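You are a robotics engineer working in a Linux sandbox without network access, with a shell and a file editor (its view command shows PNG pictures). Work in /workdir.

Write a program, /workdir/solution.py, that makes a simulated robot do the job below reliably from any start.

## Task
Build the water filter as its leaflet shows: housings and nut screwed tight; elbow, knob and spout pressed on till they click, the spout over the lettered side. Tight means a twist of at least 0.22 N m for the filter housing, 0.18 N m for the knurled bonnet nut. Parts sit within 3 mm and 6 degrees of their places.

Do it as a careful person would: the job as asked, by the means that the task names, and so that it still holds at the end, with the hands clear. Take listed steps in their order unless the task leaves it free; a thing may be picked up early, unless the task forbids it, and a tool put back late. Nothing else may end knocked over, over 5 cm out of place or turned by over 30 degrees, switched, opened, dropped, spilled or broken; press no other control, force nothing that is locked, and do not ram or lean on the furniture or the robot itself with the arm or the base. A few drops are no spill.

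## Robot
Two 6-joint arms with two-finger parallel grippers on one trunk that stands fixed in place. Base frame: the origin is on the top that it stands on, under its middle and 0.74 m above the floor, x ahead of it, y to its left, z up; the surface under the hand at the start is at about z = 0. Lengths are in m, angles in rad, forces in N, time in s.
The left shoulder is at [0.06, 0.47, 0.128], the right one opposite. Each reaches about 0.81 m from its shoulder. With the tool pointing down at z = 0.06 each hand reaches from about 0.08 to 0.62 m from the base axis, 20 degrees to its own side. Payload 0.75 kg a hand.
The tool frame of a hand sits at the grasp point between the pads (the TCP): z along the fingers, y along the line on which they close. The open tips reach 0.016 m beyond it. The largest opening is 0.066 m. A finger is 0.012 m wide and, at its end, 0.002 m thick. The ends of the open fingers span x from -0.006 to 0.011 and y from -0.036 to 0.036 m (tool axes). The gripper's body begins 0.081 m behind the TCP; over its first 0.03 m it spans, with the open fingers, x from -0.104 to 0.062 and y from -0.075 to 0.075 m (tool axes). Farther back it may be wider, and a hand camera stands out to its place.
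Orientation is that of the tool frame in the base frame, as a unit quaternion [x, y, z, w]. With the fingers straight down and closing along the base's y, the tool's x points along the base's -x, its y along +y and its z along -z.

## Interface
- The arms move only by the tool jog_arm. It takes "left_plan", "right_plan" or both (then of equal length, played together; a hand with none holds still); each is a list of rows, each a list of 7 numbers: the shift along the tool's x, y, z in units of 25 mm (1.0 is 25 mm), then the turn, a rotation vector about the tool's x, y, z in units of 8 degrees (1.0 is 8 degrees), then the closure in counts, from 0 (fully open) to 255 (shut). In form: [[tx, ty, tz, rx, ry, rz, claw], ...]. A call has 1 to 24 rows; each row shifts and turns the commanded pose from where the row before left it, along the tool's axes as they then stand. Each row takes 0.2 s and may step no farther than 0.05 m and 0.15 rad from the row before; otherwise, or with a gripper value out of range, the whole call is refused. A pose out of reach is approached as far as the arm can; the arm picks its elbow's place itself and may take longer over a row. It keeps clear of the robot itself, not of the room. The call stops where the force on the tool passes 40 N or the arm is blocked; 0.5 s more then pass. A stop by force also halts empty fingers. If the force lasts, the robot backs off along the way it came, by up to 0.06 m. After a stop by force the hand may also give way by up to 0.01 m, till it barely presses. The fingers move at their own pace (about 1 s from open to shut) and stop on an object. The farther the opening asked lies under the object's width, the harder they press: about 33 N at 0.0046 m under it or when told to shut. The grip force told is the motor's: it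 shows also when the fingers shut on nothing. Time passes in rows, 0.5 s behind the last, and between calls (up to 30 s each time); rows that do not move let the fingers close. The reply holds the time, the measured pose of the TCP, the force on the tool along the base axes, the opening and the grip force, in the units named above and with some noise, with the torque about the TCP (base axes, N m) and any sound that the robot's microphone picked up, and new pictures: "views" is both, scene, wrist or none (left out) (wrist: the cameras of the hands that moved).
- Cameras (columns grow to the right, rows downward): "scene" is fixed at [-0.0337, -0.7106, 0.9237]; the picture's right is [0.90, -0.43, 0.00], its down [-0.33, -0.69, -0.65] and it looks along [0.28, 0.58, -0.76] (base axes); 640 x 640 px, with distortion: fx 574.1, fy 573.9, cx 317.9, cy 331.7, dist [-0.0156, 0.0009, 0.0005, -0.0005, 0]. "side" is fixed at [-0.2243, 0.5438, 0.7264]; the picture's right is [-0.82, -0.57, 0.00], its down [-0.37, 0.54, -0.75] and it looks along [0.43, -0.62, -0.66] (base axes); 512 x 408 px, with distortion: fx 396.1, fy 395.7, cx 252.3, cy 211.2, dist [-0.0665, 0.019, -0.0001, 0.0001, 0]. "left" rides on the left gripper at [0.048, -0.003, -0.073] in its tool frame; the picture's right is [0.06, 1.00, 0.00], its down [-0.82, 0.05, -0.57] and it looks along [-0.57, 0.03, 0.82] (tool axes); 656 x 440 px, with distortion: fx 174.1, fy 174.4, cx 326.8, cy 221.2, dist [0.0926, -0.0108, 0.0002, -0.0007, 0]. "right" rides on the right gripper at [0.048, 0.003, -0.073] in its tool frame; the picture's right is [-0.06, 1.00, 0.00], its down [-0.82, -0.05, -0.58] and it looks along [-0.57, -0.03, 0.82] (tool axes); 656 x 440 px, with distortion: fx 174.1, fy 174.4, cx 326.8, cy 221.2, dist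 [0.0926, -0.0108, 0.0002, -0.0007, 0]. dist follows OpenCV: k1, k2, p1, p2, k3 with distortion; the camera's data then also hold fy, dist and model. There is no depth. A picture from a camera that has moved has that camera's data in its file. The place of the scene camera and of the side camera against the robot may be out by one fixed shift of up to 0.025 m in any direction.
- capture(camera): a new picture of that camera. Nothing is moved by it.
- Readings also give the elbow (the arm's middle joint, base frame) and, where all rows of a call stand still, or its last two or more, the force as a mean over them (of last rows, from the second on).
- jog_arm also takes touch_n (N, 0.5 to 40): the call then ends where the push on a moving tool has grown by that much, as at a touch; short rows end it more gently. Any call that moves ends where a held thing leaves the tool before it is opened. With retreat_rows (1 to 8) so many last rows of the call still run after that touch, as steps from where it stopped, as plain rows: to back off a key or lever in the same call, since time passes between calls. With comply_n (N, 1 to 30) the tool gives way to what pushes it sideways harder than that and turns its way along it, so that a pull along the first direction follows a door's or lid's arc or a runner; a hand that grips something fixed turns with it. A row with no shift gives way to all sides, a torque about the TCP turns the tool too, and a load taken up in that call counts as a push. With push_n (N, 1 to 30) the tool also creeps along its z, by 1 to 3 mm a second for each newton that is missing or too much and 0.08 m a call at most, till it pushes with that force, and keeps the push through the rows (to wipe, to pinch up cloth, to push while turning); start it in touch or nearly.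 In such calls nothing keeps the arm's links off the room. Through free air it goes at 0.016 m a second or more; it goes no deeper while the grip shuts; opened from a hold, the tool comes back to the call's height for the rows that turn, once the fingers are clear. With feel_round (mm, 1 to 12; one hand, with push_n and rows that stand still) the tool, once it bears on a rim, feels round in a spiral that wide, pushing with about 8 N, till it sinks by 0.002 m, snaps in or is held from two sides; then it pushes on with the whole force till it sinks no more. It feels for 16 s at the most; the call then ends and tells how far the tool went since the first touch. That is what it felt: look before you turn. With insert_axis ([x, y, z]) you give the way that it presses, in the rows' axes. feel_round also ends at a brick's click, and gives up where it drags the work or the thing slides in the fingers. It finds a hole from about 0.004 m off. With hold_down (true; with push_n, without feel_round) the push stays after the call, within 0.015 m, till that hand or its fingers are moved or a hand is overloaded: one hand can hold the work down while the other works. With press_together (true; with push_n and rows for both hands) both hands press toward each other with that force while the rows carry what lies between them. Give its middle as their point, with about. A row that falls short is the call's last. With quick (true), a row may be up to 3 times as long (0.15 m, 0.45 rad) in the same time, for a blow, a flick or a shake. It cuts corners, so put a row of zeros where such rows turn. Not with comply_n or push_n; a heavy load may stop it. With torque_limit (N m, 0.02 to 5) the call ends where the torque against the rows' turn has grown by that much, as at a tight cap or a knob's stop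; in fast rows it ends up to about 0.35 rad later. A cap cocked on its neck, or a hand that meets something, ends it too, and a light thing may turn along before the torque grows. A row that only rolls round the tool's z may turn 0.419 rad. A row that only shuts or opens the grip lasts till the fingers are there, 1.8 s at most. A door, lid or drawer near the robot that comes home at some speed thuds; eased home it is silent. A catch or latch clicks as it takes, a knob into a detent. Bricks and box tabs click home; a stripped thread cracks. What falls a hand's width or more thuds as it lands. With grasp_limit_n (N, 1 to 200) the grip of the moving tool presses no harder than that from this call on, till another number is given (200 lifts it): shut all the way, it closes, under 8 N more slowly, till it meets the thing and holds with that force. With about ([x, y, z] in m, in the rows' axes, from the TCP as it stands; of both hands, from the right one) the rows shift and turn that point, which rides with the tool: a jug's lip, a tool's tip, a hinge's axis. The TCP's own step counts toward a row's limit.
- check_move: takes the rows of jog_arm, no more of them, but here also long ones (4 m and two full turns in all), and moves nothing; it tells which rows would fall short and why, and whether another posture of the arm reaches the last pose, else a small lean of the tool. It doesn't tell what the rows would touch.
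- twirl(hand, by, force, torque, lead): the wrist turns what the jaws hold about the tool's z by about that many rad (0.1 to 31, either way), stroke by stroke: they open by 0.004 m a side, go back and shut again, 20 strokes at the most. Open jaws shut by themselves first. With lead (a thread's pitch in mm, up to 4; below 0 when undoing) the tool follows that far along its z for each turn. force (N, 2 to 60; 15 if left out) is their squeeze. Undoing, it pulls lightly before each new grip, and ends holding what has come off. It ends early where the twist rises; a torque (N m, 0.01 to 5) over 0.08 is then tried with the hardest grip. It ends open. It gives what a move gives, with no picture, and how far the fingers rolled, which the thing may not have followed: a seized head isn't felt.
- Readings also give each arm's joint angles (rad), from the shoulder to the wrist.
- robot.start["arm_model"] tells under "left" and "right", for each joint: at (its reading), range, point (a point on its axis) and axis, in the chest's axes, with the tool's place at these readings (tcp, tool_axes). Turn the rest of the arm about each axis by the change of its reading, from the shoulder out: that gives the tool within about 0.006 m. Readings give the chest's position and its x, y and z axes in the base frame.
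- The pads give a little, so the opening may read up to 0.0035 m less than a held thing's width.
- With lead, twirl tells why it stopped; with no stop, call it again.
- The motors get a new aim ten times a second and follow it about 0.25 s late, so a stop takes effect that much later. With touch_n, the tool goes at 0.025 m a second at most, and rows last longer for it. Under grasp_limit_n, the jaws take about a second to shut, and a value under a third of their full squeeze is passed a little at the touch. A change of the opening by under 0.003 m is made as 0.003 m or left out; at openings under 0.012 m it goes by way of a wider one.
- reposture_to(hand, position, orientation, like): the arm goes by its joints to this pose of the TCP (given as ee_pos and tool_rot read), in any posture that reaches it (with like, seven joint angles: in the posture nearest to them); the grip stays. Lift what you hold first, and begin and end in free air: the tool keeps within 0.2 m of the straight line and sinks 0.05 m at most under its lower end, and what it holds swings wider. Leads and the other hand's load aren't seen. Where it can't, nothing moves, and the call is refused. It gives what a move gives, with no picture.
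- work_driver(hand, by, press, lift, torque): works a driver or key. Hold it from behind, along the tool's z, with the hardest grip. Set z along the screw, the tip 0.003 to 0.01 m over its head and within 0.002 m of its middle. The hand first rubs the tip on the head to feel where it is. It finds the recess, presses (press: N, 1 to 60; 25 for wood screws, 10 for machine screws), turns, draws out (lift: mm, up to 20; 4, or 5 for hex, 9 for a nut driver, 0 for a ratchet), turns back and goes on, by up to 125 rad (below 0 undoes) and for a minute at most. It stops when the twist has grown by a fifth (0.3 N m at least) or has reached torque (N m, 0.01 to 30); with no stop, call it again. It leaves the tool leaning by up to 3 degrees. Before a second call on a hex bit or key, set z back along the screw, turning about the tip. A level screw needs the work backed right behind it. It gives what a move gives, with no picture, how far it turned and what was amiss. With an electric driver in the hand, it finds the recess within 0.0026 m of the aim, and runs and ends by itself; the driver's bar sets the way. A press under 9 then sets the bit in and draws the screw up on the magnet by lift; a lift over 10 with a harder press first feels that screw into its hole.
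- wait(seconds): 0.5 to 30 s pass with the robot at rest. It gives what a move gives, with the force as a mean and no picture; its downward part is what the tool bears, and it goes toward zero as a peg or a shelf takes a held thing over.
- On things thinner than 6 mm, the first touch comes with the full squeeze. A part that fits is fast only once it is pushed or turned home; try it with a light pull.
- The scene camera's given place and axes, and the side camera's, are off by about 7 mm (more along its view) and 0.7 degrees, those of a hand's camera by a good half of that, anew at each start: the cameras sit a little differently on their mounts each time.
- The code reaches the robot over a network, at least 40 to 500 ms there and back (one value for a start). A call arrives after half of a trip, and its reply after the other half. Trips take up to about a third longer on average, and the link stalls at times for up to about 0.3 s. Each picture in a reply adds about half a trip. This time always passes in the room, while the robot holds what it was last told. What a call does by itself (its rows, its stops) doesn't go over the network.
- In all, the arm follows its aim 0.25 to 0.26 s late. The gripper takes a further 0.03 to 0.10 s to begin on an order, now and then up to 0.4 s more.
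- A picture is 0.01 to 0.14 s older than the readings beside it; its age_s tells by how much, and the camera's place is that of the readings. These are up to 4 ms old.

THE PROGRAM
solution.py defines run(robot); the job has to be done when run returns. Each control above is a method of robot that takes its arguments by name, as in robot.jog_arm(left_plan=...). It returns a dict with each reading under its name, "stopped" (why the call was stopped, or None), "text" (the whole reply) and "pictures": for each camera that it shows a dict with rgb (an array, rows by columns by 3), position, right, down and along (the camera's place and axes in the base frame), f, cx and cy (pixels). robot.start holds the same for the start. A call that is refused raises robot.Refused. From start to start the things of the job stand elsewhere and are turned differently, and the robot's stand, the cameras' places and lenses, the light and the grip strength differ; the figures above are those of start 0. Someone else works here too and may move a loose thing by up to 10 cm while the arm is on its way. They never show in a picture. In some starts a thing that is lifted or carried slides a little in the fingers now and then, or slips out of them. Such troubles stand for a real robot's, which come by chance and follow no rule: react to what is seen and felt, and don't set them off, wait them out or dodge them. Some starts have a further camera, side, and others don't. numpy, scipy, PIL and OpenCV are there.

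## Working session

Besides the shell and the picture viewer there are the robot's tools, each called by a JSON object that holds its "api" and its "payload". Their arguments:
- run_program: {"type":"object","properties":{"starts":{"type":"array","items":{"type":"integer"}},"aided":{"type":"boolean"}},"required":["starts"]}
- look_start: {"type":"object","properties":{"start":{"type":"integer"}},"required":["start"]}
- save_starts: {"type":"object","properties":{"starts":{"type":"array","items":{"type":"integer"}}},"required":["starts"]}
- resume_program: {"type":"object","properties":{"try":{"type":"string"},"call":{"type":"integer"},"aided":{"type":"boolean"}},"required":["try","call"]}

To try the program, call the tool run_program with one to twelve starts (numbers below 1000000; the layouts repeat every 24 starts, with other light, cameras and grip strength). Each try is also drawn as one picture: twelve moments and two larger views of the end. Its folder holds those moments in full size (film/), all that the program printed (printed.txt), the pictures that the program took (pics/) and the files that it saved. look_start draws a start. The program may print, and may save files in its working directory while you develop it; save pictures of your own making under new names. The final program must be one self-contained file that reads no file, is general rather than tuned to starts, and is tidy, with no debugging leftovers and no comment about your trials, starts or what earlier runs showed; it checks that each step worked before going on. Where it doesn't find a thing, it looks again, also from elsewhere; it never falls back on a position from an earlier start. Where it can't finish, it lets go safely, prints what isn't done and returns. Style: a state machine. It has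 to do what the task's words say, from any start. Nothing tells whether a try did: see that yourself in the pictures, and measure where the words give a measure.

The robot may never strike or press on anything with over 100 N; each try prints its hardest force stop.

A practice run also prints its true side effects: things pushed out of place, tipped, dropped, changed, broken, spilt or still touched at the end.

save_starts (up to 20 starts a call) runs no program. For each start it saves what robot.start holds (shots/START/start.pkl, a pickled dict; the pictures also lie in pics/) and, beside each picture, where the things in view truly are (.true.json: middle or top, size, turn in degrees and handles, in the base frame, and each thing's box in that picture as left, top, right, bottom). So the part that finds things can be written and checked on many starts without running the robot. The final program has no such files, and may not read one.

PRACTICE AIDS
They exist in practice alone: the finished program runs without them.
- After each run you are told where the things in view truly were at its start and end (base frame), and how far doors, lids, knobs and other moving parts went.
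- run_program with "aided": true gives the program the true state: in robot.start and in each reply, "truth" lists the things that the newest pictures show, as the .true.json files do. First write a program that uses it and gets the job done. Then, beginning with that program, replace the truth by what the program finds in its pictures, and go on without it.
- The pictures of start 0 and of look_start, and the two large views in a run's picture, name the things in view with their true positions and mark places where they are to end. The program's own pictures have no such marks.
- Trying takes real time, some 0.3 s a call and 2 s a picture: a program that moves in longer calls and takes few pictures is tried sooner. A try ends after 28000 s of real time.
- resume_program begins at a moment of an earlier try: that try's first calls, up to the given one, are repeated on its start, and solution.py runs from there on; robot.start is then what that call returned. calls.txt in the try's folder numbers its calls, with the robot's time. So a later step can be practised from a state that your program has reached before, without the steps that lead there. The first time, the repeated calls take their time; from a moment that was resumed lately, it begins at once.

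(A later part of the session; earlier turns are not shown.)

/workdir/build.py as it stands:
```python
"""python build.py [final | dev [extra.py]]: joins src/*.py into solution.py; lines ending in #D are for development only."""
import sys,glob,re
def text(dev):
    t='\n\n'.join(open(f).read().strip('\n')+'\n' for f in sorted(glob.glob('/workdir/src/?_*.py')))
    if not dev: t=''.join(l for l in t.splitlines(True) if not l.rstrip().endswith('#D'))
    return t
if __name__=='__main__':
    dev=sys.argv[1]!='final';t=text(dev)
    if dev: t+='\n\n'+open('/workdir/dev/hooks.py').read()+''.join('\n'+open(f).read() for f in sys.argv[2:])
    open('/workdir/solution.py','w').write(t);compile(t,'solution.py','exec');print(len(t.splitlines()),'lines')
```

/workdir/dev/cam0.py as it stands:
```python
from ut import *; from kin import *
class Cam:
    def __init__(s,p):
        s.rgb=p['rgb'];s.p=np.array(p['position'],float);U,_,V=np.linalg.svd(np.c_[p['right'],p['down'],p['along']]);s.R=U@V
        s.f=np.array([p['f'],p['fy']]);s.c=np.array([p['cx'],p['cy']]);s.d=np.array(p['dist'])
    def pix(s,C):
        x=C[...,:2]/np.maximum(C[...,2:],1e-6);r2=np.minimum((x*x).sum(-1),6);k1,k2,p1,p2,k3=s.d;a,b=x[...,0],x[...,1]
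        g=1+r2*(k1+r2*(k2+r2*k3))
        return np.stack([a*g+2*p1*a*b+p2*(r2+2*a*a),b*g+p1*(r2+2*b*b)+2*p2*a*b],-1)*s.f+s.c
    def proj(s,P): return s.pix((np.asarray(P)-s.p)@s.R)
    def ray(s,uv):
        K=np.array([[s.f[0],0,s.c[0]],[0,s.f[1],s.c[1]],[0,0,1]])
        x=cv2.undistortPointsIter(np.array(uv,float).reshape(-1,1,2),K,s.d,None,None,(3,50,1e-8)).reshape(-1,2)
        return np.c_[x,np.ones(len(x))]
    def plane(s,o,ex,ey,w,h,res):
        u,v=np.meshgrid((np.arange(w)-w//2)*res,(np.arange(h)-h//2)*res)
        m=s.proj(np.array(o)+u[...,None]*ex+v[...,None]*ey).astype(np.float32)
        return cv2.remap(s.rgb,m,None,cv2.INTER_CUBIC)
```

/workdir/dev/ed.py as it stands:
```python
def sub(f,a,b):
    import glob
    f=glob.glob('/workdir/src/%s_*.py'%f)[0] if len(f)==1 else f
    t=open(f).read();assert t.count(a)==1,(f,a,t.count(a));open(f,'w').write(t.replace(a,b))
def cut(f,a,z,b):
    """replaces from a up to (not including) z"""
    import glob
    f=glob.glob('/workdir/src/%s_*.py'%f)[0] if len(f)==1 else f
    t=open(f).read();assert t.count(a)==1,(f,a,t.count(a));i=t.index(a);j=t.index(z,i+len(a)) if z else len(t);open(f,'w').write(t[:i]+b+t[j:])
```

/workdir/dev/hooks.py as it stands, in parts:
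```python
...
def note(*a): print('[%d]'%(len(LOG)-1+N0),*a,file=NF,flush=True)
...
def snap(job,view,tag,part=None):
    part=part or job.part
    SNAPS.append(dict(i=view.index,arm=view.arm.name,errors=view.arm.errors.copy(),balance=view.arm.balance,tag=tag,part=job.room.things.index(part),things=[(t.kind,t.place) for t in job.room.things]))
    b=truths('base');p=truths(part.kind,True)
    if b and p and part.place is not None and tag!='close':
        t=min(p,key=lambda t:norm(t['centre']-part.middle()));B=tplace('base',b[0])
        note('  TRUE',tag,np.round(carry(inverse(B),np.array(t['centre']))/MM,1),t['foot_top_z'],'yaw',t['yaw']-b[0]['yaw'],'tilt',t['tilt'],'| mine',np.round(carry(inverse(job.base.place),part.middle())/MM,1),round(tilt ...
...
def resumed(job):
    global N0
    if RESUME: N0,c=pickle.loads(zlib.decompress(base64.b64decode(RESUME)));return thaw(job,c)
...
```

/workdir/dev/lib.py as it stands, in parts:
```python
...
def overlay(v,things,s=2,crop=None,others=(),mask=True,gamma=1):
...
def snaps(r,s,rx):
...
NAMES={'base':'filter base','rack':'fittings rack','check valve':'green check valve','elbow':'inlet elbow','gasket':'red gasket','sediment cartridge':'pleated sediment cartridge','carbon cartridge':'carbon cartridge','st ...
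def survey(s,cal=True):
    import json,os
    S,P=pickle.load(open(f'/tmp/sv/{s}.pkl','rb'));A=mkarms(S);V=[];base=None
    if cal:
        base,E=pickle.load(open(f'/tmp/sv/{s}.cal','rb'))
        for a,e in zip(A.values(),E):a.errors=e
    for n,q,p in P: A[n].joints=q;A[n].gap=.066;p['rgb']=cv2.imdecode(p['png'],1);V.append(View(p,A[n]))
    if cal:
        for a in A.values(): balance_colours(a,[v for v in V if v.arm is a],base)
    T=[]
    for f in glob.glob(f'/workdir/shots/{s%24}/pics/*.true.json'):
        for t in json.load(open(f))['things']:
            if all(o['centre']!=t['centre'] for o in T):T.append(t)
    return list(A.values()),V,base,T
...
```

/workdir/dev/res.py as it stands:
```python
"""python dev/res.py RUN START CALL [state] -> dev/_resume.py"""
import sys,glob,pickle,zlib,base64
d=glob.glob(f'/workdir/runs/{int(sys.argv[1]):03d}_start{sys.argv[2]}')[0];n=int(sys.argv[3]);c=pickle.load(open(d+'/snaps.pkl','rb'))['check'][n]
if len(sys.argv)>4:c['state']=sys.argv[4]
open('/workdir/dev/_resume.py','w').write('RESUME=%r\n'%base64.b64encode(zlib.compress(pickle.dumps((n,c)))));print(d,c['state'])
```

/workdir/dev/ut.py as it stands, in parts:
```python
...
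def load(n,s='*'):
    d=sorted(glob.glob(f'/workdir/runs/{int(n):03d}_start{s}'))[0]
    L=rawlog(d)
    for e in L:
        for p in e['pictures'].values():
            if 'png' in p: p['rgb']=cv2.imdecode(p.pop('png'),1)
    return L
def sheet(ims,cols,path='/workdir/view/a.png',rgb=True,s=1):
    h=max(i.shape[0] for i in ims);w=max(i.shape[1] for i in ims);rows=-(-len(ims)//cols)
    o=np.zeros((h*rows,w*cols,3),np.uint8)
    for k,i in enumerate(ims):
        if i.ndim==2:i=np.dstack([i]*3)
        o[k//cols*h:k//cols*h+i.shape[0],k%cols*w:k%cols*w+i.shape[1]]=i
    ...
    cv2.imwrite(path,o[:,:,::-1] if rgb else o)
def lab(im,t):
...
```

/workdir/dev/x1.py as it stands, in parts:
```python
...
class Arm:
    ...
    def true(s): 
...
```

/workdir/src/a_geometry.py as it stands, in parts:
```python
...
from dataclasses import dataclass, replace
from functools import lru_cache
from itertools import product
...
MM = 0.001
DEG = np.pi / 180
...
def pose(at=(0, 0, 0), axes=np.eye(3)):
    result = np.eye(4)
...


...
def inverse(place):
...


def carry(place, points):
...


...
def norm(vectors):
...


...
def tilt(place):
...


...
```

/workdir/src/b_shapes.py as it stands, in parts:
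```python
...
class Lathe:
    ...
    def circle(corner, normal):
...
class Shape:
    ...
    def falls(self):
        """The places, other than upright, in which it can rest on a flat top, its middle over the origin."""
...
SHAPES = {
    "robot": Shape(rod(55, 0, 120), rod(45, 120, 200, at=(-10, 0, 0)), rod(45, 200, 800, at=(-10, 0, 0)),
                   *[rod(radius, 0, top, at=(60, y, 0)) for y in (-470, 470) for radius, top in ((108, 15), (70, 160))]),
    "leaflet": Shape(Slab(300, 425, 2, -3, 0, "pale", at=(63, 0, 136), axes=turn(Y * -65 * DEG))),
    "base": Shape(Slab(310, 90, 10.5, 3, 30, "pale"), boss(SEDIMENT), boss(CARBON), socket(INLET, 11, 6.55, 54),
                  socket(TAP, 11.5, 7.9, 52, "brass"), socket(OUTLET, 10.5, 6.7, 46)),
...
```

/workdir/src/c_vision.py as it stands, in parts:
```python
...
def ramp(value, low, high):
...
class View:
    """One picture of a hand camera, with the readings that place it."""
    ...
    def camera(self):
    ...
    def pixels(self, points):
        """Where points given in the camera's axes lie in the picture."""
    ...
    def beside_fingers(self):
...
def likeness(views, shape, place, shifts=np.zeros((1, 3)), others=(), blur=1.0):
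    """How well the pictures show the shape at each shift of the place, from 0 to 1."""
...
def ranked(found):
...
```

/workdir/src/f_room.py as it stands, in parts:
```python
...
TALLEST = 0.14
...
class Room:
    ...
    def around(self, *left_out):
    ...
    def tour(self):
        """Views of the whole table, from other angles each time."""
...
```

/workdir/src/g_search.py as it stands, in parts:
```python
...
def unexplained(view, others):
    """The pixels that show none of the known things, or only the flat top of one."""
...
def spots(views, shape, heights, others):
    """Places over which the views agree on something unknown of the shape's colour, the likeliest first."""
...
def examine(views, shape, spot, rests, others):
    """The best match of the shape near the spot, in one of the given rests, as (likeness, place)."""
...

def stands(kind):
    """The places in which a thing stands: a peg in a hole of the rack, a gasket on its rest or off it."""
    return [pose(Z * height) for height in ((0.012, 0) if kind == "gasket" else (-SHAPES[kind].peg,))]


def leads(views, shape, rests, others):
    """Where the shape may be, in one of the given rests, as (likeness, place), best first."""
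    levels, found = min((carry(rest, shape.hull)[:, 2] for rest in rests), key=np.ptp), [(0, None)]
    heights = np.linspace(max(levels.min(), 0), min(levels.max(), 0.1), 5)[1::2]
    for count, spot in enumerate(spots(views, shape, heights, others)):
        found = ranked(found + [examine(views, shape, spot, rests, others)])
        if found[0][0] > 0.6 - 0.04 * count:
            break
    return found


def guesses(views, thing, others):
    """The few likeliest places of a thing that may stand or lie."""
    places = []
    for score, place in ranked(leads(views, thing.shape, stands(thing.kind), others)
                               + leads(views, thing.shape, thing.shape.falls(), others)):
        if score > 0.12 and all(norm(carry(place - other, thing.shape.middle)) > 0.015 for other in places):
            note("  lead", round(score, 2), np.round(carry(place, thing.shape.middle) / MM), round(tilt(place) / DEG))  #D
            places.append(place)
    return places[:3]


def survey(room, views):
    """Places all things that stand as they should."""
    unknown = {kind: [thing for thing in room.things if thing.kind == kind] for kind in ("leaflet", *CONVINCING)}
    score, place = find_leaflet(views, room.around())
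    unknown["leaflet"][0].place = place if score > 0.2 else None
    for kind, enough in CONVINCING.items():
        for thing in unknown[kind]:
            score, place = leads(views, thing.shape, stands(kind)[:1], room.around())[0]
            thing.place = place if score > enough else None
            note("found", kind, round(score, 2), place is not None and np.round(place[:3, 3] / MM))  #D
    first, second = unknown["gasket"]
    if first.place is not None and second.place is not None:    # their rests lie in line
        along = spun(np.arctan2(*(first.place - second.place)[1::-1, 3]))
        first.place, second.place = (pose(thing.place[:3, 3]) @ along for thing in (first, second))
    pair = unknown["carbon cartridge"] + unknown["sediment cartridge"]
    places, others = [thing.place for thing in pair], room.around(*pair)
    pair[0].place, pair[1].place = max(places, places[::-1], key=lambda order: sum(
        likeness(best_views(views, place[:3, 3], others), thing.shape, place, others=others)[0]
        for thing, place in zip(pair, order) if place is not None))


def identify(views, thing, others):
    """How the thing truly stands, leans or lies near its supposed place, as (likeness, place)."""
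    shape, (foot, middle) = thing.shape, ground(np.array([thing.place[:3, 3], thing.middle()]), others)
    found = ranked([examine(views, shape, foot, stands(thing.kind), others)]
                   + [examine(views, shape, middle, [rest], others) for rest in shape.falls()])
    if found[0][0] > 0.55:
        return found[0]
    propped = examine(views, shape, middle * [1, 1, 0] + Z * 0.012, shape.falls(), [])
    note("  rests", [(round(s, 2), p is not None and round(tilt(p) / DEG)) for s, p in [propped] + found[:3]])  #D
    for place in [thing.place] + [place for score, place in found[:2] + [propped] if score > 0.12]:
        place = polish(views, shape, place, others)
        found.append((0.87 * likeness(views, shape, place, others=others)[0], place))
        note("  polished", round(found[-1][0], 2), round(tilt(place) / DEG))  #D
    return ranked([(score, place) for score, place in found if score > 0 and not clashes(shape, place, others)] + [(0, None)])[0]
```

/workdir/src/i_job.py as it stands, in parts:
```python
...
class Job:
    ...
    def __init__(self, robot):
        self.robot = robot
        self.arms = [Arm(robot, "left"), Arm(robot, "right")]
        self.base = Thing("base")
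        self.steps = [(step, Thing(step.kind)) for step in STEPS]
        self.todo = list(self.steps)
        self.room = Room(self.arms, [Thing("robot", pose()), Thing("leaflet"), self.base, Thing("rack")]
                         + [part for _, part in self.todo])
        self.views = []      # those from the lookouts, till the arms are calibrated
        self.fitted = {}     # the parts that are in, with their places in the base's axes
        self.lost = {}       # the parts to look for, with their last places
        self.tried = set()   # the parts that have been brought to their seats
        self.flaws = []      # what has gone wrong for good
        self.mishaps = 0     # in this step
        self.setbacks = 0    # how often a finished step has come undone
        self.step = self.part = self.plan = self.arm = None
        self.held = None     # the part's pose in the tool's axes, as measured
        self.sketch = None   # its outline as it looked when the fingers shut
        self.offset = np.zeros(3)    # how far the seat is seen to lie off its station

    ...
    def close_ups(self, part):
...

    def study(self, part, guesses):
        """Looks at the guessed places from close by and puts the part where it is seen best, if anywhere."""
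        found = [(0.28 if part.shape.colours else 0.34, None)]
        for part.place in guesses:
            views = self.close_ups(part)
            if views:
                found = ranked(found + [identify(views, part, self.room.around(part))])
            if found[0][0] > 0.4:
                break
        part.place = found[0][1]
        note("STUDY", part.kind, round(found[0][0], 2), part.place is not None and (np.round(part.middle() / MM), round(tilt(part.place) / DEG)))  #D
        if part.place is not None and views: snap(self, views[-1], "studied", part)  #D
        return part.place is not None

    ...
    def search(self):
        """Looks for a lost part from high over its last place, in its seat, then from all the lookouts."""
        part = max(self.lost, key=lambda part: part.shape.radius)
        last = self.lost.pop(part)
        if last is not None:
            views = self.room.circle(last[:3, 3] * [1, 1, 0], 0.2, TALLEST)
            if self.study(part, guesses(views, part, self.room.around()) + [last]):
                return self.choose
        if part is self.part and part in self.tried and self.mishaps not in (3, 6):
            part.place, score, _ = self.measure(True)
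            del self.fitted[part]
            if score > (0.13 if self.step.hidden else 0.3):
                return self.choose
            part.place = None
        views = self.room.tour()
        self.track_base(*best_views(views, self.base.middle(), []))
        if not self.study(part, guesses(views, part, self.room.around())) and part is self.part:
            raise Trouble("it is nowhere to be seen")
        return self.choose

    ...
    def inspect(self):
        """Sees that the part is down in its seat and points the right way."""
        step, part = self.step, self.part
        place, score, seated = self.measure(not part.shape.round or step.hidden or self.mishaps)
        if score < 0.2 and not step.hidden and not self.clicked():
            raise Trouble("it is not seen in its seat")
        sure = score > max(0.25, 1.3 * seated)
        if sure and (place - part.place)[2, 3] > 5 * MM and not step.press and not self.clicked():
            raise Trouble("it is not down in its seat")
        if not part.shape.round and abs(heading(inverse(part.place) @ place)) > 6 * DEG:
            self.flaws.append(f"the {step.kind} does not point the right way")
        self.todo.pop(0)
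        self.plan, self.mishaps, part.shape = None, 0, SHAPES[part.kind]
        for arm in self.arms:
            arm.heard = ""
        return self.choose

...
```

```bash
cd /workdir && export OMP_NUM_THREADS=1 OPENBLAS_NUM_THREADS=1 && sed -n 1,95p src/b_shapes.py; cat > dev/_w.py <<'E'
def main(job):
    resumed(job);part=job.part;last=job.lost[part]
    part.place=last
    for v in job.room.circle(last[:3,3]*[1,1,0],0.2,TALLEST): snap(job,v,'high')
    job.close_ups(part)
    part.place=pose([0.17,-0.153,0.011])@part.shape.falls()[0]
    job.close_ups(part)
    for v in job.room.tour(): snap(job,v,'tour')
E
python dev/res.py 37 108 981 && python build.py dev dev/_resume.py dev/_w.py
```

```text
# ------------------------------------------------------------------ shapes
# A solid gives its outline (points, tangents as long as the points lie apart,
# outward normals), tells what it hides from an eye and how far points are from it.


class Lathe:
    """A body of revolution, by its (radius, height) corners in MM from the bottom up."""

    def __init__(self, corners, colour=None, at=(0, 0, 0), axes=np.eye(3), rims=True):
        self.corners = np.array(corners, float) * MM
        self.colour, self.place = colour, pose(np.array(at) * MM, axes)
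        self.sides = np.diff(self.corners, axis=0)
        self.faces = unit(self.sides[:, ::-1] * [1, -1])
        between = unit(np.vstack([self.faces[:1], self.faces]) + np.vstack([self.faces, self.faces[-1:]]))
        between[0] += (0, 1)
        self.rims = [self.circle(corner, normal) for corner, normal in zip(self.corners, between)
                     if rims and corner[0] > 0]
        self.hull = np.vstack([self.circle(corner, X)[0] for corner in self.corners])
        self.skin = np.hstack([self.circle(corner + side / 2, face)[:, ::2]
                               for corner, side, face in zip(self.corners, self.sides, self.faces)])

    @staticmethod
    def circle(corner, normal):
        count = 2 * int(np.clip(corner[0] / MM, 6, 20))
        angles = np.arange(count) * 2 * np.pi / count
        out = np.c_[np.cos(angles), np.sin(angles), 0 * angles]
        return np.array([out * corner[0] + Z * corner[1], np.cross(Z, out) * corner[0] * angles[1],
                         out * normal[0] + Z * normal[1]])

    def outline(self, eye):
        lines = [np.zeros((3, 0, 3))] + self.rims
        for corner, side, face in zip(self.corners, self.sides, self.faces):
            grazing = (corner @ face - eye[2] * face[1]) / (face[0] * norm(eye[:2]) + 1e-12)
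            if face[0] < 0.9 or abs(grazing) > 0.95:
                continue
            count = int(np.clip(norm(side) / (4 * MM), 1, 12))
            along = corner + (np.arange(count)[:, None] + 0.5) / count * side
            flat = np.array(np.broadcast_arrays(along, side / count, face))
            for sign in (-1, 1):
                angle = np.arctan2(eye[1], eye[0]) + sign * np.arccos(grazing)
                lines.append(flat @ [[np.cos(angle), np.sin(angle), 0], Z])
        return np.hstack(lines)

    def hides(self, points, eye):
        (x, y, z), (dx, dy, dz) = points.T, (eye - points).T
        hidden = np.zeros(len(points), bool)
        with np.errstate(all="ignore"):
            for (r0, z0), (r1, z1) in zip(self.corners, self.corners[1:]):
                if z0 == z1:
                    t = (z0 - z) / dz
                    r = np.hypot(x + t * dx, y + t * dy)
                    hidden |= (t > 0) & (t < 1) & ((r - r0) * (r - r1) < 0)
                    continue
                slope = (r1 - r0) / (z1 - z0)
                r, dr = r0 + slope * (z - z0), slope * dz
                a, b = dx * dx + dy * dy - dr * dr, x * dx + y * dy - r * dr
                root = np.sqrt(b * b - a * (x * x + y * y - r * r))
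                for t in ((-b - root) / a, (-b + root) / a):
                    hidden |= (t > 0) & (t < 1) & ((z + t * dz - z0) * (z + t * dz - z1) < 0)
        return hidden

    def distance(self, points):
        (radius, top), bottom = self.corners.max(0), self.corners[:, 1].min()
        return outside(np.c_[norm(points[:, :2]) - radius,
                             np.maximum(points[:, 2] - top, bottom - points[:, 2])])


class Slab:
    """A plate with rounded corners: length, width, corner radius, bottom and top in MM."""

    def __init__(self, length, width, corner, bottom, top, colour=None, at=(0, 0, 0), axes=np.eye(3)):
        self.half = np.array([length, width, top - bottom]) * MM / 2
        self.colour = colour
        self.place = pose(np.array(at) * MM, axes) @ pose(Z * (top + bottom) * MM / 2)
        rim, corner = [], corner * MM
        for side in range(4):
            out, along, _ = turn(Z * side * np.pi / 2).T
            depth, span = self.half[side % 2], self.half[1 - side % 2] - corner
            steps, step = np.linspace(-span, span, int(span / (3.5 * MM)) + 2, retstep=True)
            rim += [(out * depth + along * s, along * step, out + Z) for s in steps]
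            for angle in np.array([22.5, 45, 67.5]) * DEG:
                normal = turn(Z * angle) @ out
                rim.append((out * (depth - corner) + along * span + normal * corner,
                            np.cross(Z, normal) * corner * 0.4, normal + Z))
        self.rims = np.tile(np.array(rim).transpose(1, 0, 2), (1, 2, 1))
        self.rims[0, :, 2] = np.repeat([self.half[2], -self.half[2]], len(rim))
        self.hull = self.rims[0]
        spots = [(u, v, 1) for u in np.linspace(-0.9, 0.9, 12) for v in (-0.75, 0.75)]
        self.skin = np.array(np.broadcast_arrays(spots * self.half, X, Z))

    def outline(self, eye):
        return self.rims

    def hides(self, points, eye):
        with np.errstate(all="ignore"):
/workdir/runs/037_start108 search
2248 lines
```

{"api": "resume_program", "payload": {"try": "037_start108", "call": 981, "aided": true}}

```text
start 108: the program ran to its end; ended at 1822 s after 93 calls; force stops 0; side effects: none; picture: runs/045_start108/film.png
truly, at the start (base frame, m): filter base middle [0.18, -0.042, 0.028], turned -79.0 degrees; green check valve middle [0.048, 0.157, 0.006], turned -60.0 degrees; red gasket middle [0.112, 0.324, 0.014], turned -60.0 degrees; pleated sediment cartridge middle [0.234, 0.188, 0.043], turned -91.0 degrees; cartridge stopper middle [0.226, -0.398, 0.024], turned -90.0 degrees; red gasket middle [0.158, 0.244, 0.014], turned -60.0 degrees; carbon cartridge middle [0.354, 0.167, 0.043], turned -86.0 degrees; cartridge stopper middle [0.225, -0.448, 0.024], turned -90.0 degrees; brass valve core middle [0.092, -0.36, 0.023], turned -64.0 degrees; spout collar middle [0.025, -0.217, 0.008], turned -66.0 degrees; inlet elbow middle [0.226, -0.33, 0.029], turned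 -90.0 degrees; filter housing middle [0.365, 0.065, 0.065], turned -113.0 degrees; filter housing middle [0.408, 0.291, 0.065], turned -124.0 degrees; knurled bonnet nut middle [0.272, -0.249, 0.007], turned -113.0 degrees; blue tap knob middle [0.345, -0.292, 0.012], turned -107.0 degrees; gooseneck spout middle [0.199, -0.506, 0.072], turned -91.0 degrees
truly, at the end (base frame, m): filter base middle [0.18, -0.042, 0.028], turned -79.0 degrees; red gasket middle [0.165, 0.033, 0.033], turned -172.0 degrees; pleated sediment cartridge middle [0.166, 0.033, 0.087], turned 160.0 degrees; cartridge stopper middle [0.182, -0.05, 0.131], turned -94.0 degrees; red gasket middle [0.181, -0.051, 0.032], turned 6.0 degrees; carbon cartridge middle [0.182, -0.05, 0.087], turned -105.0 degrees; cartridge stopper middle [0.166, 0.033, 0.131], turned 86.0 degrees; spout collar middle [0.204, -0.17, 0.038], turned 162.0 degrees; inlet elbow middle [0.153, 0.097, 0.061], turned -78.0 degrees; filter housing middle [0.182, -0.051, 0.1], turned -170.0 degrees; filter housing middle [0.165, 0.033, 0.1], turned 109.0 degrees; knurled bonnet nut middle [0.194, -0.115, 0.05], turned -106.0 degrees; blue tap knob middle [0.194, -0.114, 0.078], turned -50.0 degrees; gooseneck spout middle [0.169, -0.155, 0.027], turned -109.0 degrees; gasket rest middle [0.13, 0.286, 0.006], turned -64.0 degrees; socket post middle [0.135, 0.695, 0.059], turned -90.0 degrees
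```

```bash
cd /workdir/dev && export OMP_NUM_THREADS=1 OPENBLAS_NUM_THREADS=1 && ls -la ../runs/045_start108/*.pkl; python - <<'E'
from lib import *
S=list(snaps(45,108,'high|close'))
ims=[]
for v,p,T in S:
    c=v.pixels(carry(inverse(v.camera()),np.array([.169,-.153,.027])))
    ims.append(lab(cv2.resize(cv2.getRectSubPix(v.rgb,(200,200),tuple(map(float,c))),None,fx=2,fy=2,interpolation=cv2.INTER_CUBIC),v.name))
sheet([ims[i] for i in (0,1,2,6,7,8)],3)
print([t for t in v.entry['truth'] if 'goose' in t['name']])
E
cat c3.py | head -40; ls -la /tmp/closeups.pkl
```

```text
-rw-r--r-- 1 agent agent   414645 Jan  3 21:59 ../runs/045_start108/log.pkl
-rw-r--r-- 1 agent agent 11182957 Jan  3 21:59 ../runs/045_start108/pngs.pkl
-rw-r--r-- 1 agent agent    12456 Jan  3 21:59 ../runs/045_start108/snaps.pkl
[{'name': 'gooseneck spout', 'centre': [0.169, -0.155, 0.027], 'size': [0.031, 0.073, 0.129], 'yaw': -109.0, 'tilt': 98, 'foot_top_z': [-0.015, 0.069]}]
from cam0 import *
from scipy.optimize import least_squares
np.set_printoptions(precision=1)
def mount(side):
    U,_,V=np.linalg.svd(np.c_[[.06*side,.998,0],[-.817,.049*side,-.575],[-.574,.0345*side,.818]]);return np.array([.047,-.0027*side,-.0735]),U@V
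def grav(q,side):
    p,R,J,pts=fk(q,side,True);ms=[(.9,(pts[1]+pts[2])/2,1),(.8,(pts[2]+pts[3])/2,2),(1.,pts[3]+R[:,2]*.09-R[:,0]*.01,5)]
    return np.array([sum(np.cross(c-pts[j],-Z*m*9.8)@J[3:,j] for m,c,k in ms if k>=j) for j in range(6)])
def model(x,o):
    side=SIDE[o['n']];q=o['q'];tg=o['tg']
    p,R=fk(q+x[:6]+x[12:18]*tg+x[24:30]*(q-o['qm'])+x[30:36]*o['dir'],side);mp,mR=mount(side)
    p,R=p+R@(mp+x[6:9]),R@rv(x[9:12])@mR
    W=rv(x[21:24]);c=np.array([.06,.47*side,0]);return W@(p-c)+c+x[18:21],W@R
import sys
for st in(0,24,48,72):
  O=pickle.load(open(f'poses{st}.pkl','rb'))
  for n in('right','left'):
    D=[o for o in O if o['n']==n];prev=D[0]['q']
    for o in D:
        o['tg']=grav(o['q'],SIDE[n]);o['qm']=np.mean([a['q'] for a in D],0);o['dir']=np.clip((o['q']-prev)/.02,-1,1);prev=o['q']
        o['W']=np.linalg.cholesky(np.linalg.inv(4*np.linalg.inv(o['H'])+np.diag([.0005**2]*3+[.002**2]*3))).T
    def err(x):return np.array([np.r_[p-o['p'],lg(R@o['R'].T)] for o in D for p,R in[model(x,o)]])
    for name,sg in(('off',(0,0,0,0)),('flex',(1,0,0,0)),('+stand',(1,1,0,0)),('+gain',(1,0,1,0)),('+play',(1,0,0,1)),('all',(1,1,1,1))):
        S=np.r_[[.05]*6,[.008]*3,[.008]*3,np.array([0,.01,.01,.03,.03,.03])*sg[0],[.0005,.0005,.0005,0,0,.005]+np.array([.01]*6)*sg[1],[.02*sg[2]]*6,[.01*sg[3]]*6];k=S>0
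        def X_(u):x=np.zeros(len(S));x[k]=u*S[k];return x
        r=least_squares(lambda u:np.r_[np.concatenate([o['W']@e for o,e in zip(D,err(X_(u)))]),u],np.zeros(k.sum()),loss='soft_l1',f_scale=2,max_nfev=12);x=X_(r.x)
        good=[o['sd'][:3].max()<.5 for o in D]
        print(st,n,name,'cost %.0f'%r.cost,err(x)[good].std(0)*1e3,(x[k]*1e3) if name in sys.argv else '')ls: cannot access '/tmp/closeups.pkl': No such file or directory
```

View /workdir/view/a.png

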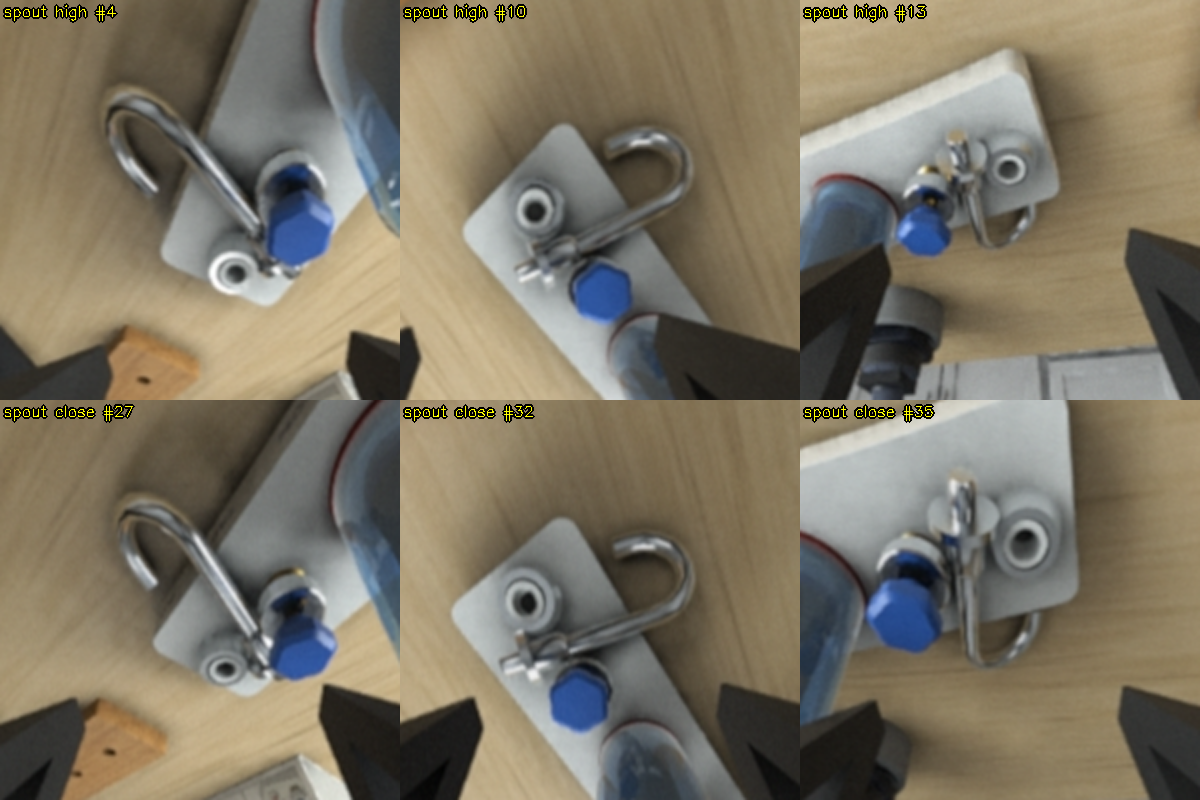

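```bash
cd /workdir/dev && export OMP_NUM_THREADS=1 OPENBLAS_NUM_THREADS=1 && cat > s108.py <<'E'
from lib import *
S=list(snaps(45,108,'.'))
V=[s[0] for s in S];p=S[0][1];O=[t for t in S[0][2] if t is not p]
high,seat,close,tour=V[:3],V[3:6],V[6:9],V[9:]
def show(s,pl): return (round(float(s),2),None) if pl is None else (round(float(s),2),np.round(carry(pl,p.shape.middle)/MM).tolist(),round(tilt(pl)/DEG))
E
python - <<'E'
from s108 import *
print([ (round(tilt(r)/DEG),np.round(r[2,:3],2)) for r in p.shape.falls()])
rests=p.shape.falls()
levels=min((carry(rest, p.shape.hull)[:, 2] for rest in rests), key=np.ptp);heights = np.linspace(max(levels.min(), 0), min(levels.max(), 0.1), 5)[1::2]
for vs in (high,tour):
  t=time.process_time()
  for k,s in enumerate(spots(vs,p.shape,heights,O)):
    print(np.round(s/MM),show(*examine(vs,p.shape,s,rests,O)))
    if k>7:break
  print(time.process_time()-t)
for z in (0,.012,.02,.03):
    print(z,show(*examine(high,p.shape,np.array([.169,-.153,z]),rests,O)),show(*examine(high,p.shape,np.array([.169,-.153,z]),rests,[])),show(*examine(close,p.shape,np.array([.169,-.153,z]),rests,[])))
p.place=pose([0.17,-0.153,0.011])@p.shape.falls()[0]
t=time.process_time();s,pl=identify(close,p,O);print(show(s,pl),time.process_time()-t)
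E
```

```text
[(60, array([-0.  ,  0.87,  0.49])), (98, array([-0.  , -0.99, -0.13])), (94, array([-0.99,  0.09, -0.07])), (94, array([ 0.99,  0.09, -0.07]))]
[ 132. -168.    0.] (0.0, None)
[ 128. -140.    0.] (0.0, None)
[ 168. -128.   30.] (0.23, [159.0, -68.0, 40.0], 94)
[ 220. -136.   30.] (0.2, [156.0, -67.0, 40.0], 94)
[ 192. -144.   30.] (0.22, [158.0, -67.0, 39.0], 94)
[ 236. -324.   22.] (0.25, [189.0, -392.0, 52.0], 98)
[ 444. -204.    0.] (0.26, [399.0, -268.0, 30.0], 98)
[ 104. -156.    0.] (0.0, None)
[ 472. -200.    0.] (0.25, [397.0, -267.0, 30.0], 98)
51.473146098
[156. 228.   0.] (0.26, [134.0, 280.0, 10.0], 94)
[104. 332.   0.] (0.28, [68.0, 336.0, 11.0], 94)
[ 128. -168.    0.] (0.0, None)
[140. 252.   0.] (0.26, [135.0, 278.0, 10.0], 94)
[108. 304.   0.] (0.25, [69.0, 339.0, 10.0], 94)
[516. 216.   0.] (0.39, [576.0, 229.0, 11.0], 94)
[116. 268.   0.] (0.27, [66.0, 333.0, 10.0], 94)
[ 116. -140.    0.] (0.0, None)
[508. 244.   0.] (0.33, [575.0, 227.0, 11.0], 94)
92.22460078399999
0 (0.0, None) (0.19, [169.0, -149.0, 11.0], 94) (0.2, [161.0, -141.0, 30.0], 98)
0.012 (0.17, [194.0, -136.0, 42.0], 98) (0.2, [169.0, -149.0, 22.0], 94) (0.21, [174.0, -157.0, 23.0], 94)
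0.02 (0.23, [169.0, -149.0, 31.0], 94) (0.19, [169.0, -149.0, 30.0], 94) (0.19, [170.0, -153.0, 30.0], 94)
0.03 (0.24, [169.0, -154.0, 40.0], 94) (0.17, [156.0, -84.0, 41.0], 94) (0.23, [169.0, -154.0, 40.0], 94)
  rests [(np.float64(0.21), 94), (np.float64(0.27), 94), (np.float64(0.22), 98), (np.float64(0.18), 94)]
  polished 0.07 49
  polished 0.34 99
  polished 0.35 99
  polished 0.31 101
(0.35, [173.0, -152.0, 27.0], 99) 40.43171490599997
```

```bash
cd /workdir && sed -n 1,94p src/c_vision.py; ls /tmp/sv 2>/dev/null | wc -l; ls /tmp/*.pkl 2>/dev/null; for d in runs/*; do [ -f $d/pngs.pkl ] && echo -n "$d:$(grep -c 'STUDY' $d/notes.txt) "; done; echo; python - <<'E'
import json,glob
for s in (0,1,2):
  for f in glob.glob(f'/workdir/shots/{s}/pics/*scene*.true.json'):
    for t in json.load(open(f))['things']:
        if 'gasket' in t['name']: print(t['name'],t['centre'],t['size'],t['yaw'])
E
```

```text
# ------------------------------------------------------------------ vision

EDGE_NOISE = 0.5                                           # pixels
VIEW_NOISE = np.array([0.3 * MM] * 3 + [0.0015] * 3)       # what calibration leaves in a camera's pose


def ramp(value, low, high):
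    return np.clip((value - low) / (high - low), 0, 1)


def colour_map(rgb, colour):
    """How much each pixel has the named colour, from 0 to 1."""
    red, green, blue = cv2.split(cv2.GaussianBlur(rgb.astype(np.float32), (0, 0), 0.8))

    def over(a, b):
        return (a - b) / (a + b + 20)

    warmth = over(red, blue)
    return {
        "blue": lambda: ramp(warmth, -0.08, -0.22),
        "glass": lambda: ramp(warmth, 0.04, -0.04),
        "red": lambda: ramp(over(red, green), 0.16, 0.26),
        "green": lambda: ramp(over(green, np.maximum(red, blue)), 0.01, 0.1),
        "brass": lambda: ramp(over(green, blue), 0.18, 0.3),
        "brown": lambda: ramp(abs(over(red, green) - 0.13), 0.06, 0.03),
        "pale": lambda: ramp(abs(warmth), 0.17, 0.07) * ramp(green, 50, 90),
        "grey": lambda: ramp(abs(warmth + 0.02), 0.14, 0.07) * ramp(green, 210, 160),
        "steel": lambda: ramp(abs(warmth), 0.15, 0.08),
        "black": lambda: ramp(green, 100, 60),
    }[colour]()


class View:
    """One picture of a hand camera, with the readings that place it."""

    def __init__(self, picture, arm):
        self.arm, self.joints, self.gap, self.rgb = arm, arm.joints, arm.gap, picture["rgb"]
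        left, _, right = np.linalg.svd(np.c_[picture["right"], picture["down"], picture["along"]])
        self.mount = inverse(arm.forward(arm.joints)) @ pose(picture["position"], left @ right)
        self.focus = np.array([picture["f"], picture.get("fy", picture["f"])])
        self.centre = np.array([picture["cx"], picture["cy"]])
        self.distortion = picture.get("dist", [0] * 5)
        self.free = self.beside_fingers()

    def tool(self):
        return self.arm.tool(self.joints)

    def camera_in_tool(self):
        error = self.arm.errors[6:12]
        return pose(self.mount[:3, 3] + error[:3], turn(error[3:]) @ self.mount[:3, :3])

    def camera(self):
        return self.tool() @ self.camera_in_tool()

    def pixels(self, points):
        """Where points given in the camera's axes lie in the picture."""
        depth = np.maximum(points[..., 2], 1e-4)
        a, b = points[..., 0] / depth, points[..., 1] / depth
        k1, k2, p1, p2, k3 = self.distortion
        square = np.minimum(a * a + b * b, 5)
        gain = 1 + square * (k1 + square * (k2 + square * k3)) + np.clip(2 * (p1 * b + p2 * a), -0.1, 0.1)
        return np.stack([a * gain + p2 * square, b * gain + p1 * square], -1) * self.focus + self.centre

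    def polygon(self, points):
        """The convex outline in the picture of points given in the camera's axes."""
        return cv2.convexHull(np.clip(self.pixels(points), -2000, 2000).round().astype(np.int32))

    def beside_fingers(self):
        covered = np.zeros(self.rgb.shape[:2], np.uint8)
        for side in (-1, 1):
            corners = carry(inverse(self.camera_in_tool()), finger_corners(self.gap, side))
            for piece in (corners[:8], corners[4:]):
                cv2.fillConvexPoly(covered, self.polygon(piece), 1)
        return 1 - cv2.dilate(covered, np.ones((7, 7))).astype(np.float32)

    @lru_cache(6)
    def lab(self):
        lab = cv2.cvtColor(self.rgb.astype(np.float32) / 255, cv2.COLOR_RGB2Lab)
        return cv2.GaussianBlur(lab * np.float32([1, 1.5, 1.5]), (0, 0), 0.6)

    @lru_cache(12)
    def edge_map(self, blur):
        """The direction of the edges as (cos, sin) of twice its angle, shorter where they are faint."""
        smooth = cv2.GaussianBlur(self.lab(), (0, 0), 0.6)
        gx, gy = cv2.Sobel(smooth, -1, 1, 0) / 8, cv2.Sobel(smooth, -1, 0, 1) / 8
        xx, xy, yy = (sum(cv2.split(product)) for product in (gx * gx, gx * gy, gy * gy))
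        weight = self.free / (xx + yy + 6)
        return cv2.GaussianBlur(cv2.merge([(xx - yy) * weight, 2 * xy * weight, self.free]), (0, 0), blur)

    @lru_cache(20)
    def colour_map(self, colour):
        return colour_map(self.rgb * self.arm.balance, colour) * self.free

    def nearest_edges(self, pixels, normals, reach):
66
/tmp/lag.pkl
runs/038_start113:0 runs/039_start113:0 runs/040_start108:0 runs/041_start108:0 runs/042_start108:0 runs/043_start108:0 runs/044_start113:5 runs/045_start108:0 
red gasket [0.05, 0.231, 0.014] [0.058, 0.058, 0.005] -122.0
red gasket [0.001, 0.153, 0.014] [0.058, 0.058, 0.005] -122.0
red gasket [0.161, 0.307, 0.014] [0.058, 0.058, 0.005] -90.0
red gasket [0.161, 0.215, 0.014] [0.058, 0.058, 0.005] -90.0
red gasket [0.053, 0.255, 0.014] [0.058, 0.058, 0.005] -75.0
red gasket [0.077, 0.166, 0.014] [0.058, 0.058, 0.005] -75.0
```

```bash
cd /workdir/dev && export OMP_NUM_THREADS=1 OPENBLAS_NUM_THREADS=1 && python - <<'E'
from s108 import *
def edge_map(self, blur):
        smooth = cv2.GaussianBlur(self.lab(), (0, 0), 0.6)
        gx, gy = cv2.Sobel(smooth, -1, 1, 0) / 8, cv2.Sobel(smooth, -1, 0, 1) / 8
        xx, xy, yy = (sum(cv2.split(product)) for product in (gx * gx, gx * gy, gy * gy))
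        weight = self.free * getattr(self,'novel',1) / (xx + yy + 6)
        return cv2.GaussianBlur(cv2.merge([(xx - yy) * weight, 2 * xy * weight, self.free]), (0, 0), blur)
View.edge_map=lru_cache(12)(edge_map)
def muted(v):
    w=copy.copy(v);w.novel=unexplained(v,O)*.75+.25;return w
mh,mc,mt=([muted(v) for v in vs] for vs in (high,close,tour))
rests=p.shape.falls()
p.place=pose([0.17,-0.153,0.011])@p.shape.falls()[0]
s,pl=identify(close,p,O);print(show(s,pl),[likeness(vs,p.shape,pl,others=O) for vs in (close,mc,high,mh)],np.round(pl[2,:3],2))
s2,pl2=identify(mc,p,O);print(show(s2,pl2))
levels=min((carry(rest, p.shape.hull)[:, 2] for rest in rests), key=np.ptp);heights = np.linspace(max(levels.min(), 0), min(levels.max(), 0.1), 5)[1::2]
for vs in (mh,mt):
  for k,s in enumerate(spots(vs,p.shape,heights,O)):
    print(np.round(s/MM),show(*examine(vs,p.shape,s,rests[2:],O)),show(*examine(vs,p.shape,s*[1,1,0]+Z*.018,rests[2:],[])))
    if k>6:break
  print()
p.place=pl
sheet([overlay(v,[p],2,400,O) for v in close],3)
E
```

```text
  rests [(np.float64(0.21), 94), (np.float64(0.27), 94), (np.float64(0.22), 98), (np.float64(0.18), 94)]
  polished 0.07 49
  polished 0.34 99
  polished 0.35 99
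  polished 0.31 101
(0.35, [173.0, -152.0, 27.0], 99) [array([0.397]), array([0.333]), array([0.366]), array([0.299])] [ 0.82  0.55 -0.15]
  rests [(np.float64(0.18), 94), (np.float64(0.21), 94), (np.float64(0.17), 98), (np.float64(0.16), 94)]
  polished 0.05 42
  polished 0.29 99
  polished 0.29 99
  polished 0.29 99
(0.29, [173.0, -152.0, 26.0], 99)
[ 132. -168.    0.] (0.0, None) (0.16, [170.0, -155.0, 29.0], 94)
[ 128. -140.    0.] (0.19, [158.0, -156.0, 10.0], 94) (0.16, [171.0, -153.0, 28.0], 94)
[ 168. -128.   30.] (0.15, [176.0, -150.0, 40.0], 94) (0.16, [167.0, -150.0, 28.0], 94)
[ 220. -136.   30.] (0.13, [177.0, -158.0, 41.0], 94) (0.16, [173.0, -153.0, 28.0], 94)
[ 192. -144.   30.] (0.17, [174.0, -148.0, 40.0], 94) (0.16, [171.0, -153.0, 29.0], 94)
[ 236. -324.   22.] (0.09, [266.0, -303.0, 32.0], 94) (0.08, [215.0, -320.0, 28.0], 94)
[ 444. -204.    0.] (0.21, [501.0, -224.0, 11.0], 94) (0.3, [504.0, -157.0, 29.0], 94)
[ 104. -156.    0.] (0.0, None) (0.15, [168.0, -152.0, 28.0], 94)

[156. 228.   0.] (0.26, [134.0, 280.0, 10.0], 94) (0.2, [135.0, 284.0, 28.0], 94)
[ 128. -168.    0.] (0.0, None) (0.21, [167.0, -151.0, 28.0], 94)
[104. 332.   0.] (0.23, [134.0, 277.0, 10.0], 94) (0.17, [143.0, 268.0, 28.0], 94)
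[140. 252.   0.] (0.26, [135.0, 278.0, 10.0], 94) (0.19, [132.0, 286.0, 29.0], 94)
[108. 304.   0.] (0.24, [134.0, 283.0, 10.0], 94) (0.18, [134.0, 287.0, 28.0], 94)
[516. 216.   0.] (0.39, [576.0, 229.0, 11.0], 94) (0.34, [558.0, 234.0, 28.0], 94)
[116. 268.   0.] (0.25, [133.0, 281.0, 10.0], 94) (0.18, [133.0, 285.0, 29.0], 94)
[ 116. -140.    0.] (0.0, None) (0.19, [172.0, -153.0, 29.0], 94)
```

View /workdir/view/a.png

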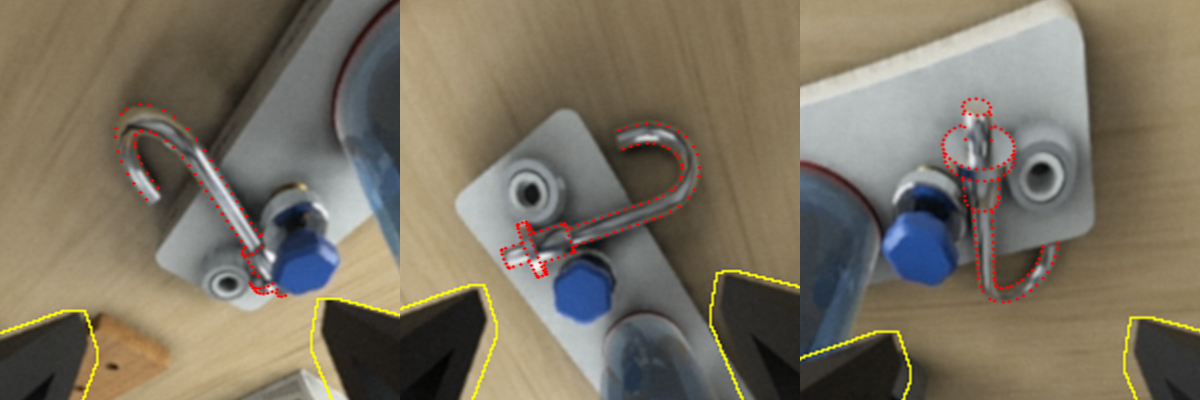

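```bash
cd /workdir/dev && export OMP_NUM_THREADS=1 OPENBLAS_NUM_THREADS=1 && head -20 ../src/a_geometry.py && python - <<'E'
from ed import *
sub('c','''        self.free = self.beside_fingers()

''','''        self.free = self.heeded = self.beside_fingers()    # the pixels that show the room; those whose edges count

    def heeding(self, mask):
        """The same view, in which edges outside the mask count for little."""
        view = copy.copy(self)
        view.heeded = 0.25 * self.free + 0.75 * mask
        return view

''')
sub('c','''weight = self.free / (xx + yy + 6)''','''weight = self.heeded / (xx + yy + 6)''')
cut('g','''def guesses(views, thing, others):''','''def survey(''','''def guesses(views, shape, others, doubt):
    """The few likeliest places of a thing that may stand or lie; doubt tells what speaks against a place."""
    if not shape.colours:    # by its edges alone it is easily taken for the rims of other things
        views = [view.heeding(unexplained(view, others)) for view in views]
    found, places = leads(views, shape, stands(shape), others) + leads(views, shape, shape.falls(), others), []
    for _, place in ranked((score - doubt(place), place) for score, place in found if score > 0.12):
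        if all(norm(carry(place - other, shape.middle)) > max(0.015, shape.radius / 3) for other in places):
            note("  lead", round(_, 2), np.round(carry(place, shape.middle) / MM), round(tilt(place) / DEG))  #D
            places.append(place)
    return places[:3]


''')
cut('g','''def stands(kind):''','''def leads(''','''def stands(shape):
    """The places in which a thing stands: a peg in a hole of the rack, a gasket on its rest or off it."""
    return [pose(Z * height) for height in ((0.012, 0) if shape is SHAPES["gasket"] else (-shape.peg,))]


''')
sub('g','stands(kind)[:1]','stands(thing.shape)[:1]')
sub('g','stands(thing.kind), others)]','stands(shape), others)]')
cut('i','''    def study(self, part, guesses):''','''        part.place = found[0][1]''','''    def doubt(self, part, last, place):
        """What speaks against finding the part there: it is far from its last place, out of reach or was a false lead."""
        middle = carry(place, part.shape.middle)
        far = 0 if last is None else norm(middle[:2] - last[:2, 3])
        return (0.08 * ramp(far, 0.12, 0.3) + 0.3 * ramp(middle[0], 0.48, 0.56)
                + 0.05 * sum(norm(middle - lead) < 0.04 for lead in self.leads))

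    def study(self, part, guesses, doubt=lambda place: 0):
        """Looks at the guessed places from close by and puts the part where it is seen best, if anywhere."""
        found = [(-np.inf, None)]
        for part.place in guesses:
            views = self.close_ups(part)
            score, place = identify(views, part, self.room.around(part)) if views else (0, None)
            if score > (0.28 if part.shape.colours else 0.32):
                found = ranked(found + [(score - doubt(place), place)])
            self.leads.append(part.middle())
            if found[0][0] > 0.4:
                break
''')
sub('i','''        last = self.lost.pop(part)
''','''        last = self.lost.pop(part)
        doubt = partial(self.doubt, part, last)
''')
sub('i','''guesses(views, part, self.room.around()) + [last]):''','''guesses(views, part.shape, self.room.around(), doubt) + [last], doubt):''')
sub('i','''guesses(views, part, self.room.around())) and part''','''guesses(views, part.shape, self.room.around(), doubt), doubt) and part''')
sub('i','''        self.tried = set() ''','''        self.leads = []      # the spots that have been looked at closely in this step
        self.tried = set() ''')
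sub('i','''self.plan, self.mishaps, part.shape = None, 0, SHAPES[part.kind]''','''self.plan, self.mishaps, self.leads, part.shape = None, 0, [], SHAPES[part.kind]''')
sub('a','import lru_cache','import lru_cache, partial')
E
grep -n "\.free\b" ../src/*.py | cut -c1-150
cd .. && cat > dev/_h.py <<'E'
def halt(job,name): return job.mishaps>6
E
python dev/res.py 37 108 981 && python build.py dev dev/_resume.py dev/_h.py
```

```text
"""Builds the water filter of the leaflet with two arms and their hand cameras.

The arms' readings are first calibrated against the filter base. Each part is then
found by matching its model to the pictures, picked, measured in the fingers, set
in, fastened and looked at again. The class Job at the end is the state machine.
Poses are 4 x 4 matrices in the base frame; lengths are metres unless marked MM.
"""
import copy
import re
from dataclasses import dataclass, replace
from functools import lru_cache
from itertools import product

import cv2
import numpy as np
from scipy.optimize import least_squares
from scipy.spatial import ConvexHull
from scipy.spatial.transform import Rotation

# ---------------------------------------------------------------- geometry
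../src/c_vision.py:43:        self.free = self.heeded = self.beside_fingers()    # the pixels that show the room; those whose edges count
../src/c_vision.py:48:        view.heeded = 0.25 * self.free + 0.75 * mask
../src/c_vision.py:94:        return cv2.GaussianBlur(cv2.merge([(xx - yy) * weight, 2 * xy * weight, self.free]), (0, 0), blur)
../src/c_vision.py:98:        return colour_map(self.rgb * self.arm.balance, colour) * self.free
../src/c_vision.py:155:        sums[3] += sample(view.free, pixels).sum(1)
../src/c_vision.py:173:    weights = weights * sample(view.free, pixels[None])[0] * strength / (strength + 3)
../src/c_vision.py:212:    weights = weights * sample(view.free, pixels[None])[0] * ramp(strength, 1, 5)
../src/e_calibration.py:50:    view.rgb, view.free = np.median([v.rgb for v in views], axis=0), np.ones_like(view.free)
../src/e_calibration.py:79:        colours += list(sample(view.rgb, pixels)[sample(view.free, pixels) > 0.99])
../src/e_calibration.py:90:        view.free = view.beside_fingers()
../src/g_search.py:28:    free = sample(view.free, view.pixels(carry(inverse(camera), points[None])))[0]
../src/g_search.py:39:    mask = view.free.copy()
/workdir/runs/037_start108 search
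2259 lines
```

```bash
cd /workdir/dev && export OMP_NUM_THREADS=1 OPENBLAS_NUM_THREADS=1 && python - <<'E'
from ed import *
sub('c','''        self.free = self.heeded = self.beside_fingers()    # the pixels that show the room; those whose edges count
''','''        self.free = self.beside_fingers()
        self.heed = 1    # how much the edges count, pixel by pixel
''')
sub('c','view.heeded = 0.25 * self.free + 0.75 * mask','view.heed = 0.25 + 0.75 * mask')
sub('c','weight = self.heeded / (','weight = self.free * self.heed / (')
E
cd .. && python build.py dev dev/_resume.py dev/_h.py
```

```text
2260 lines
```

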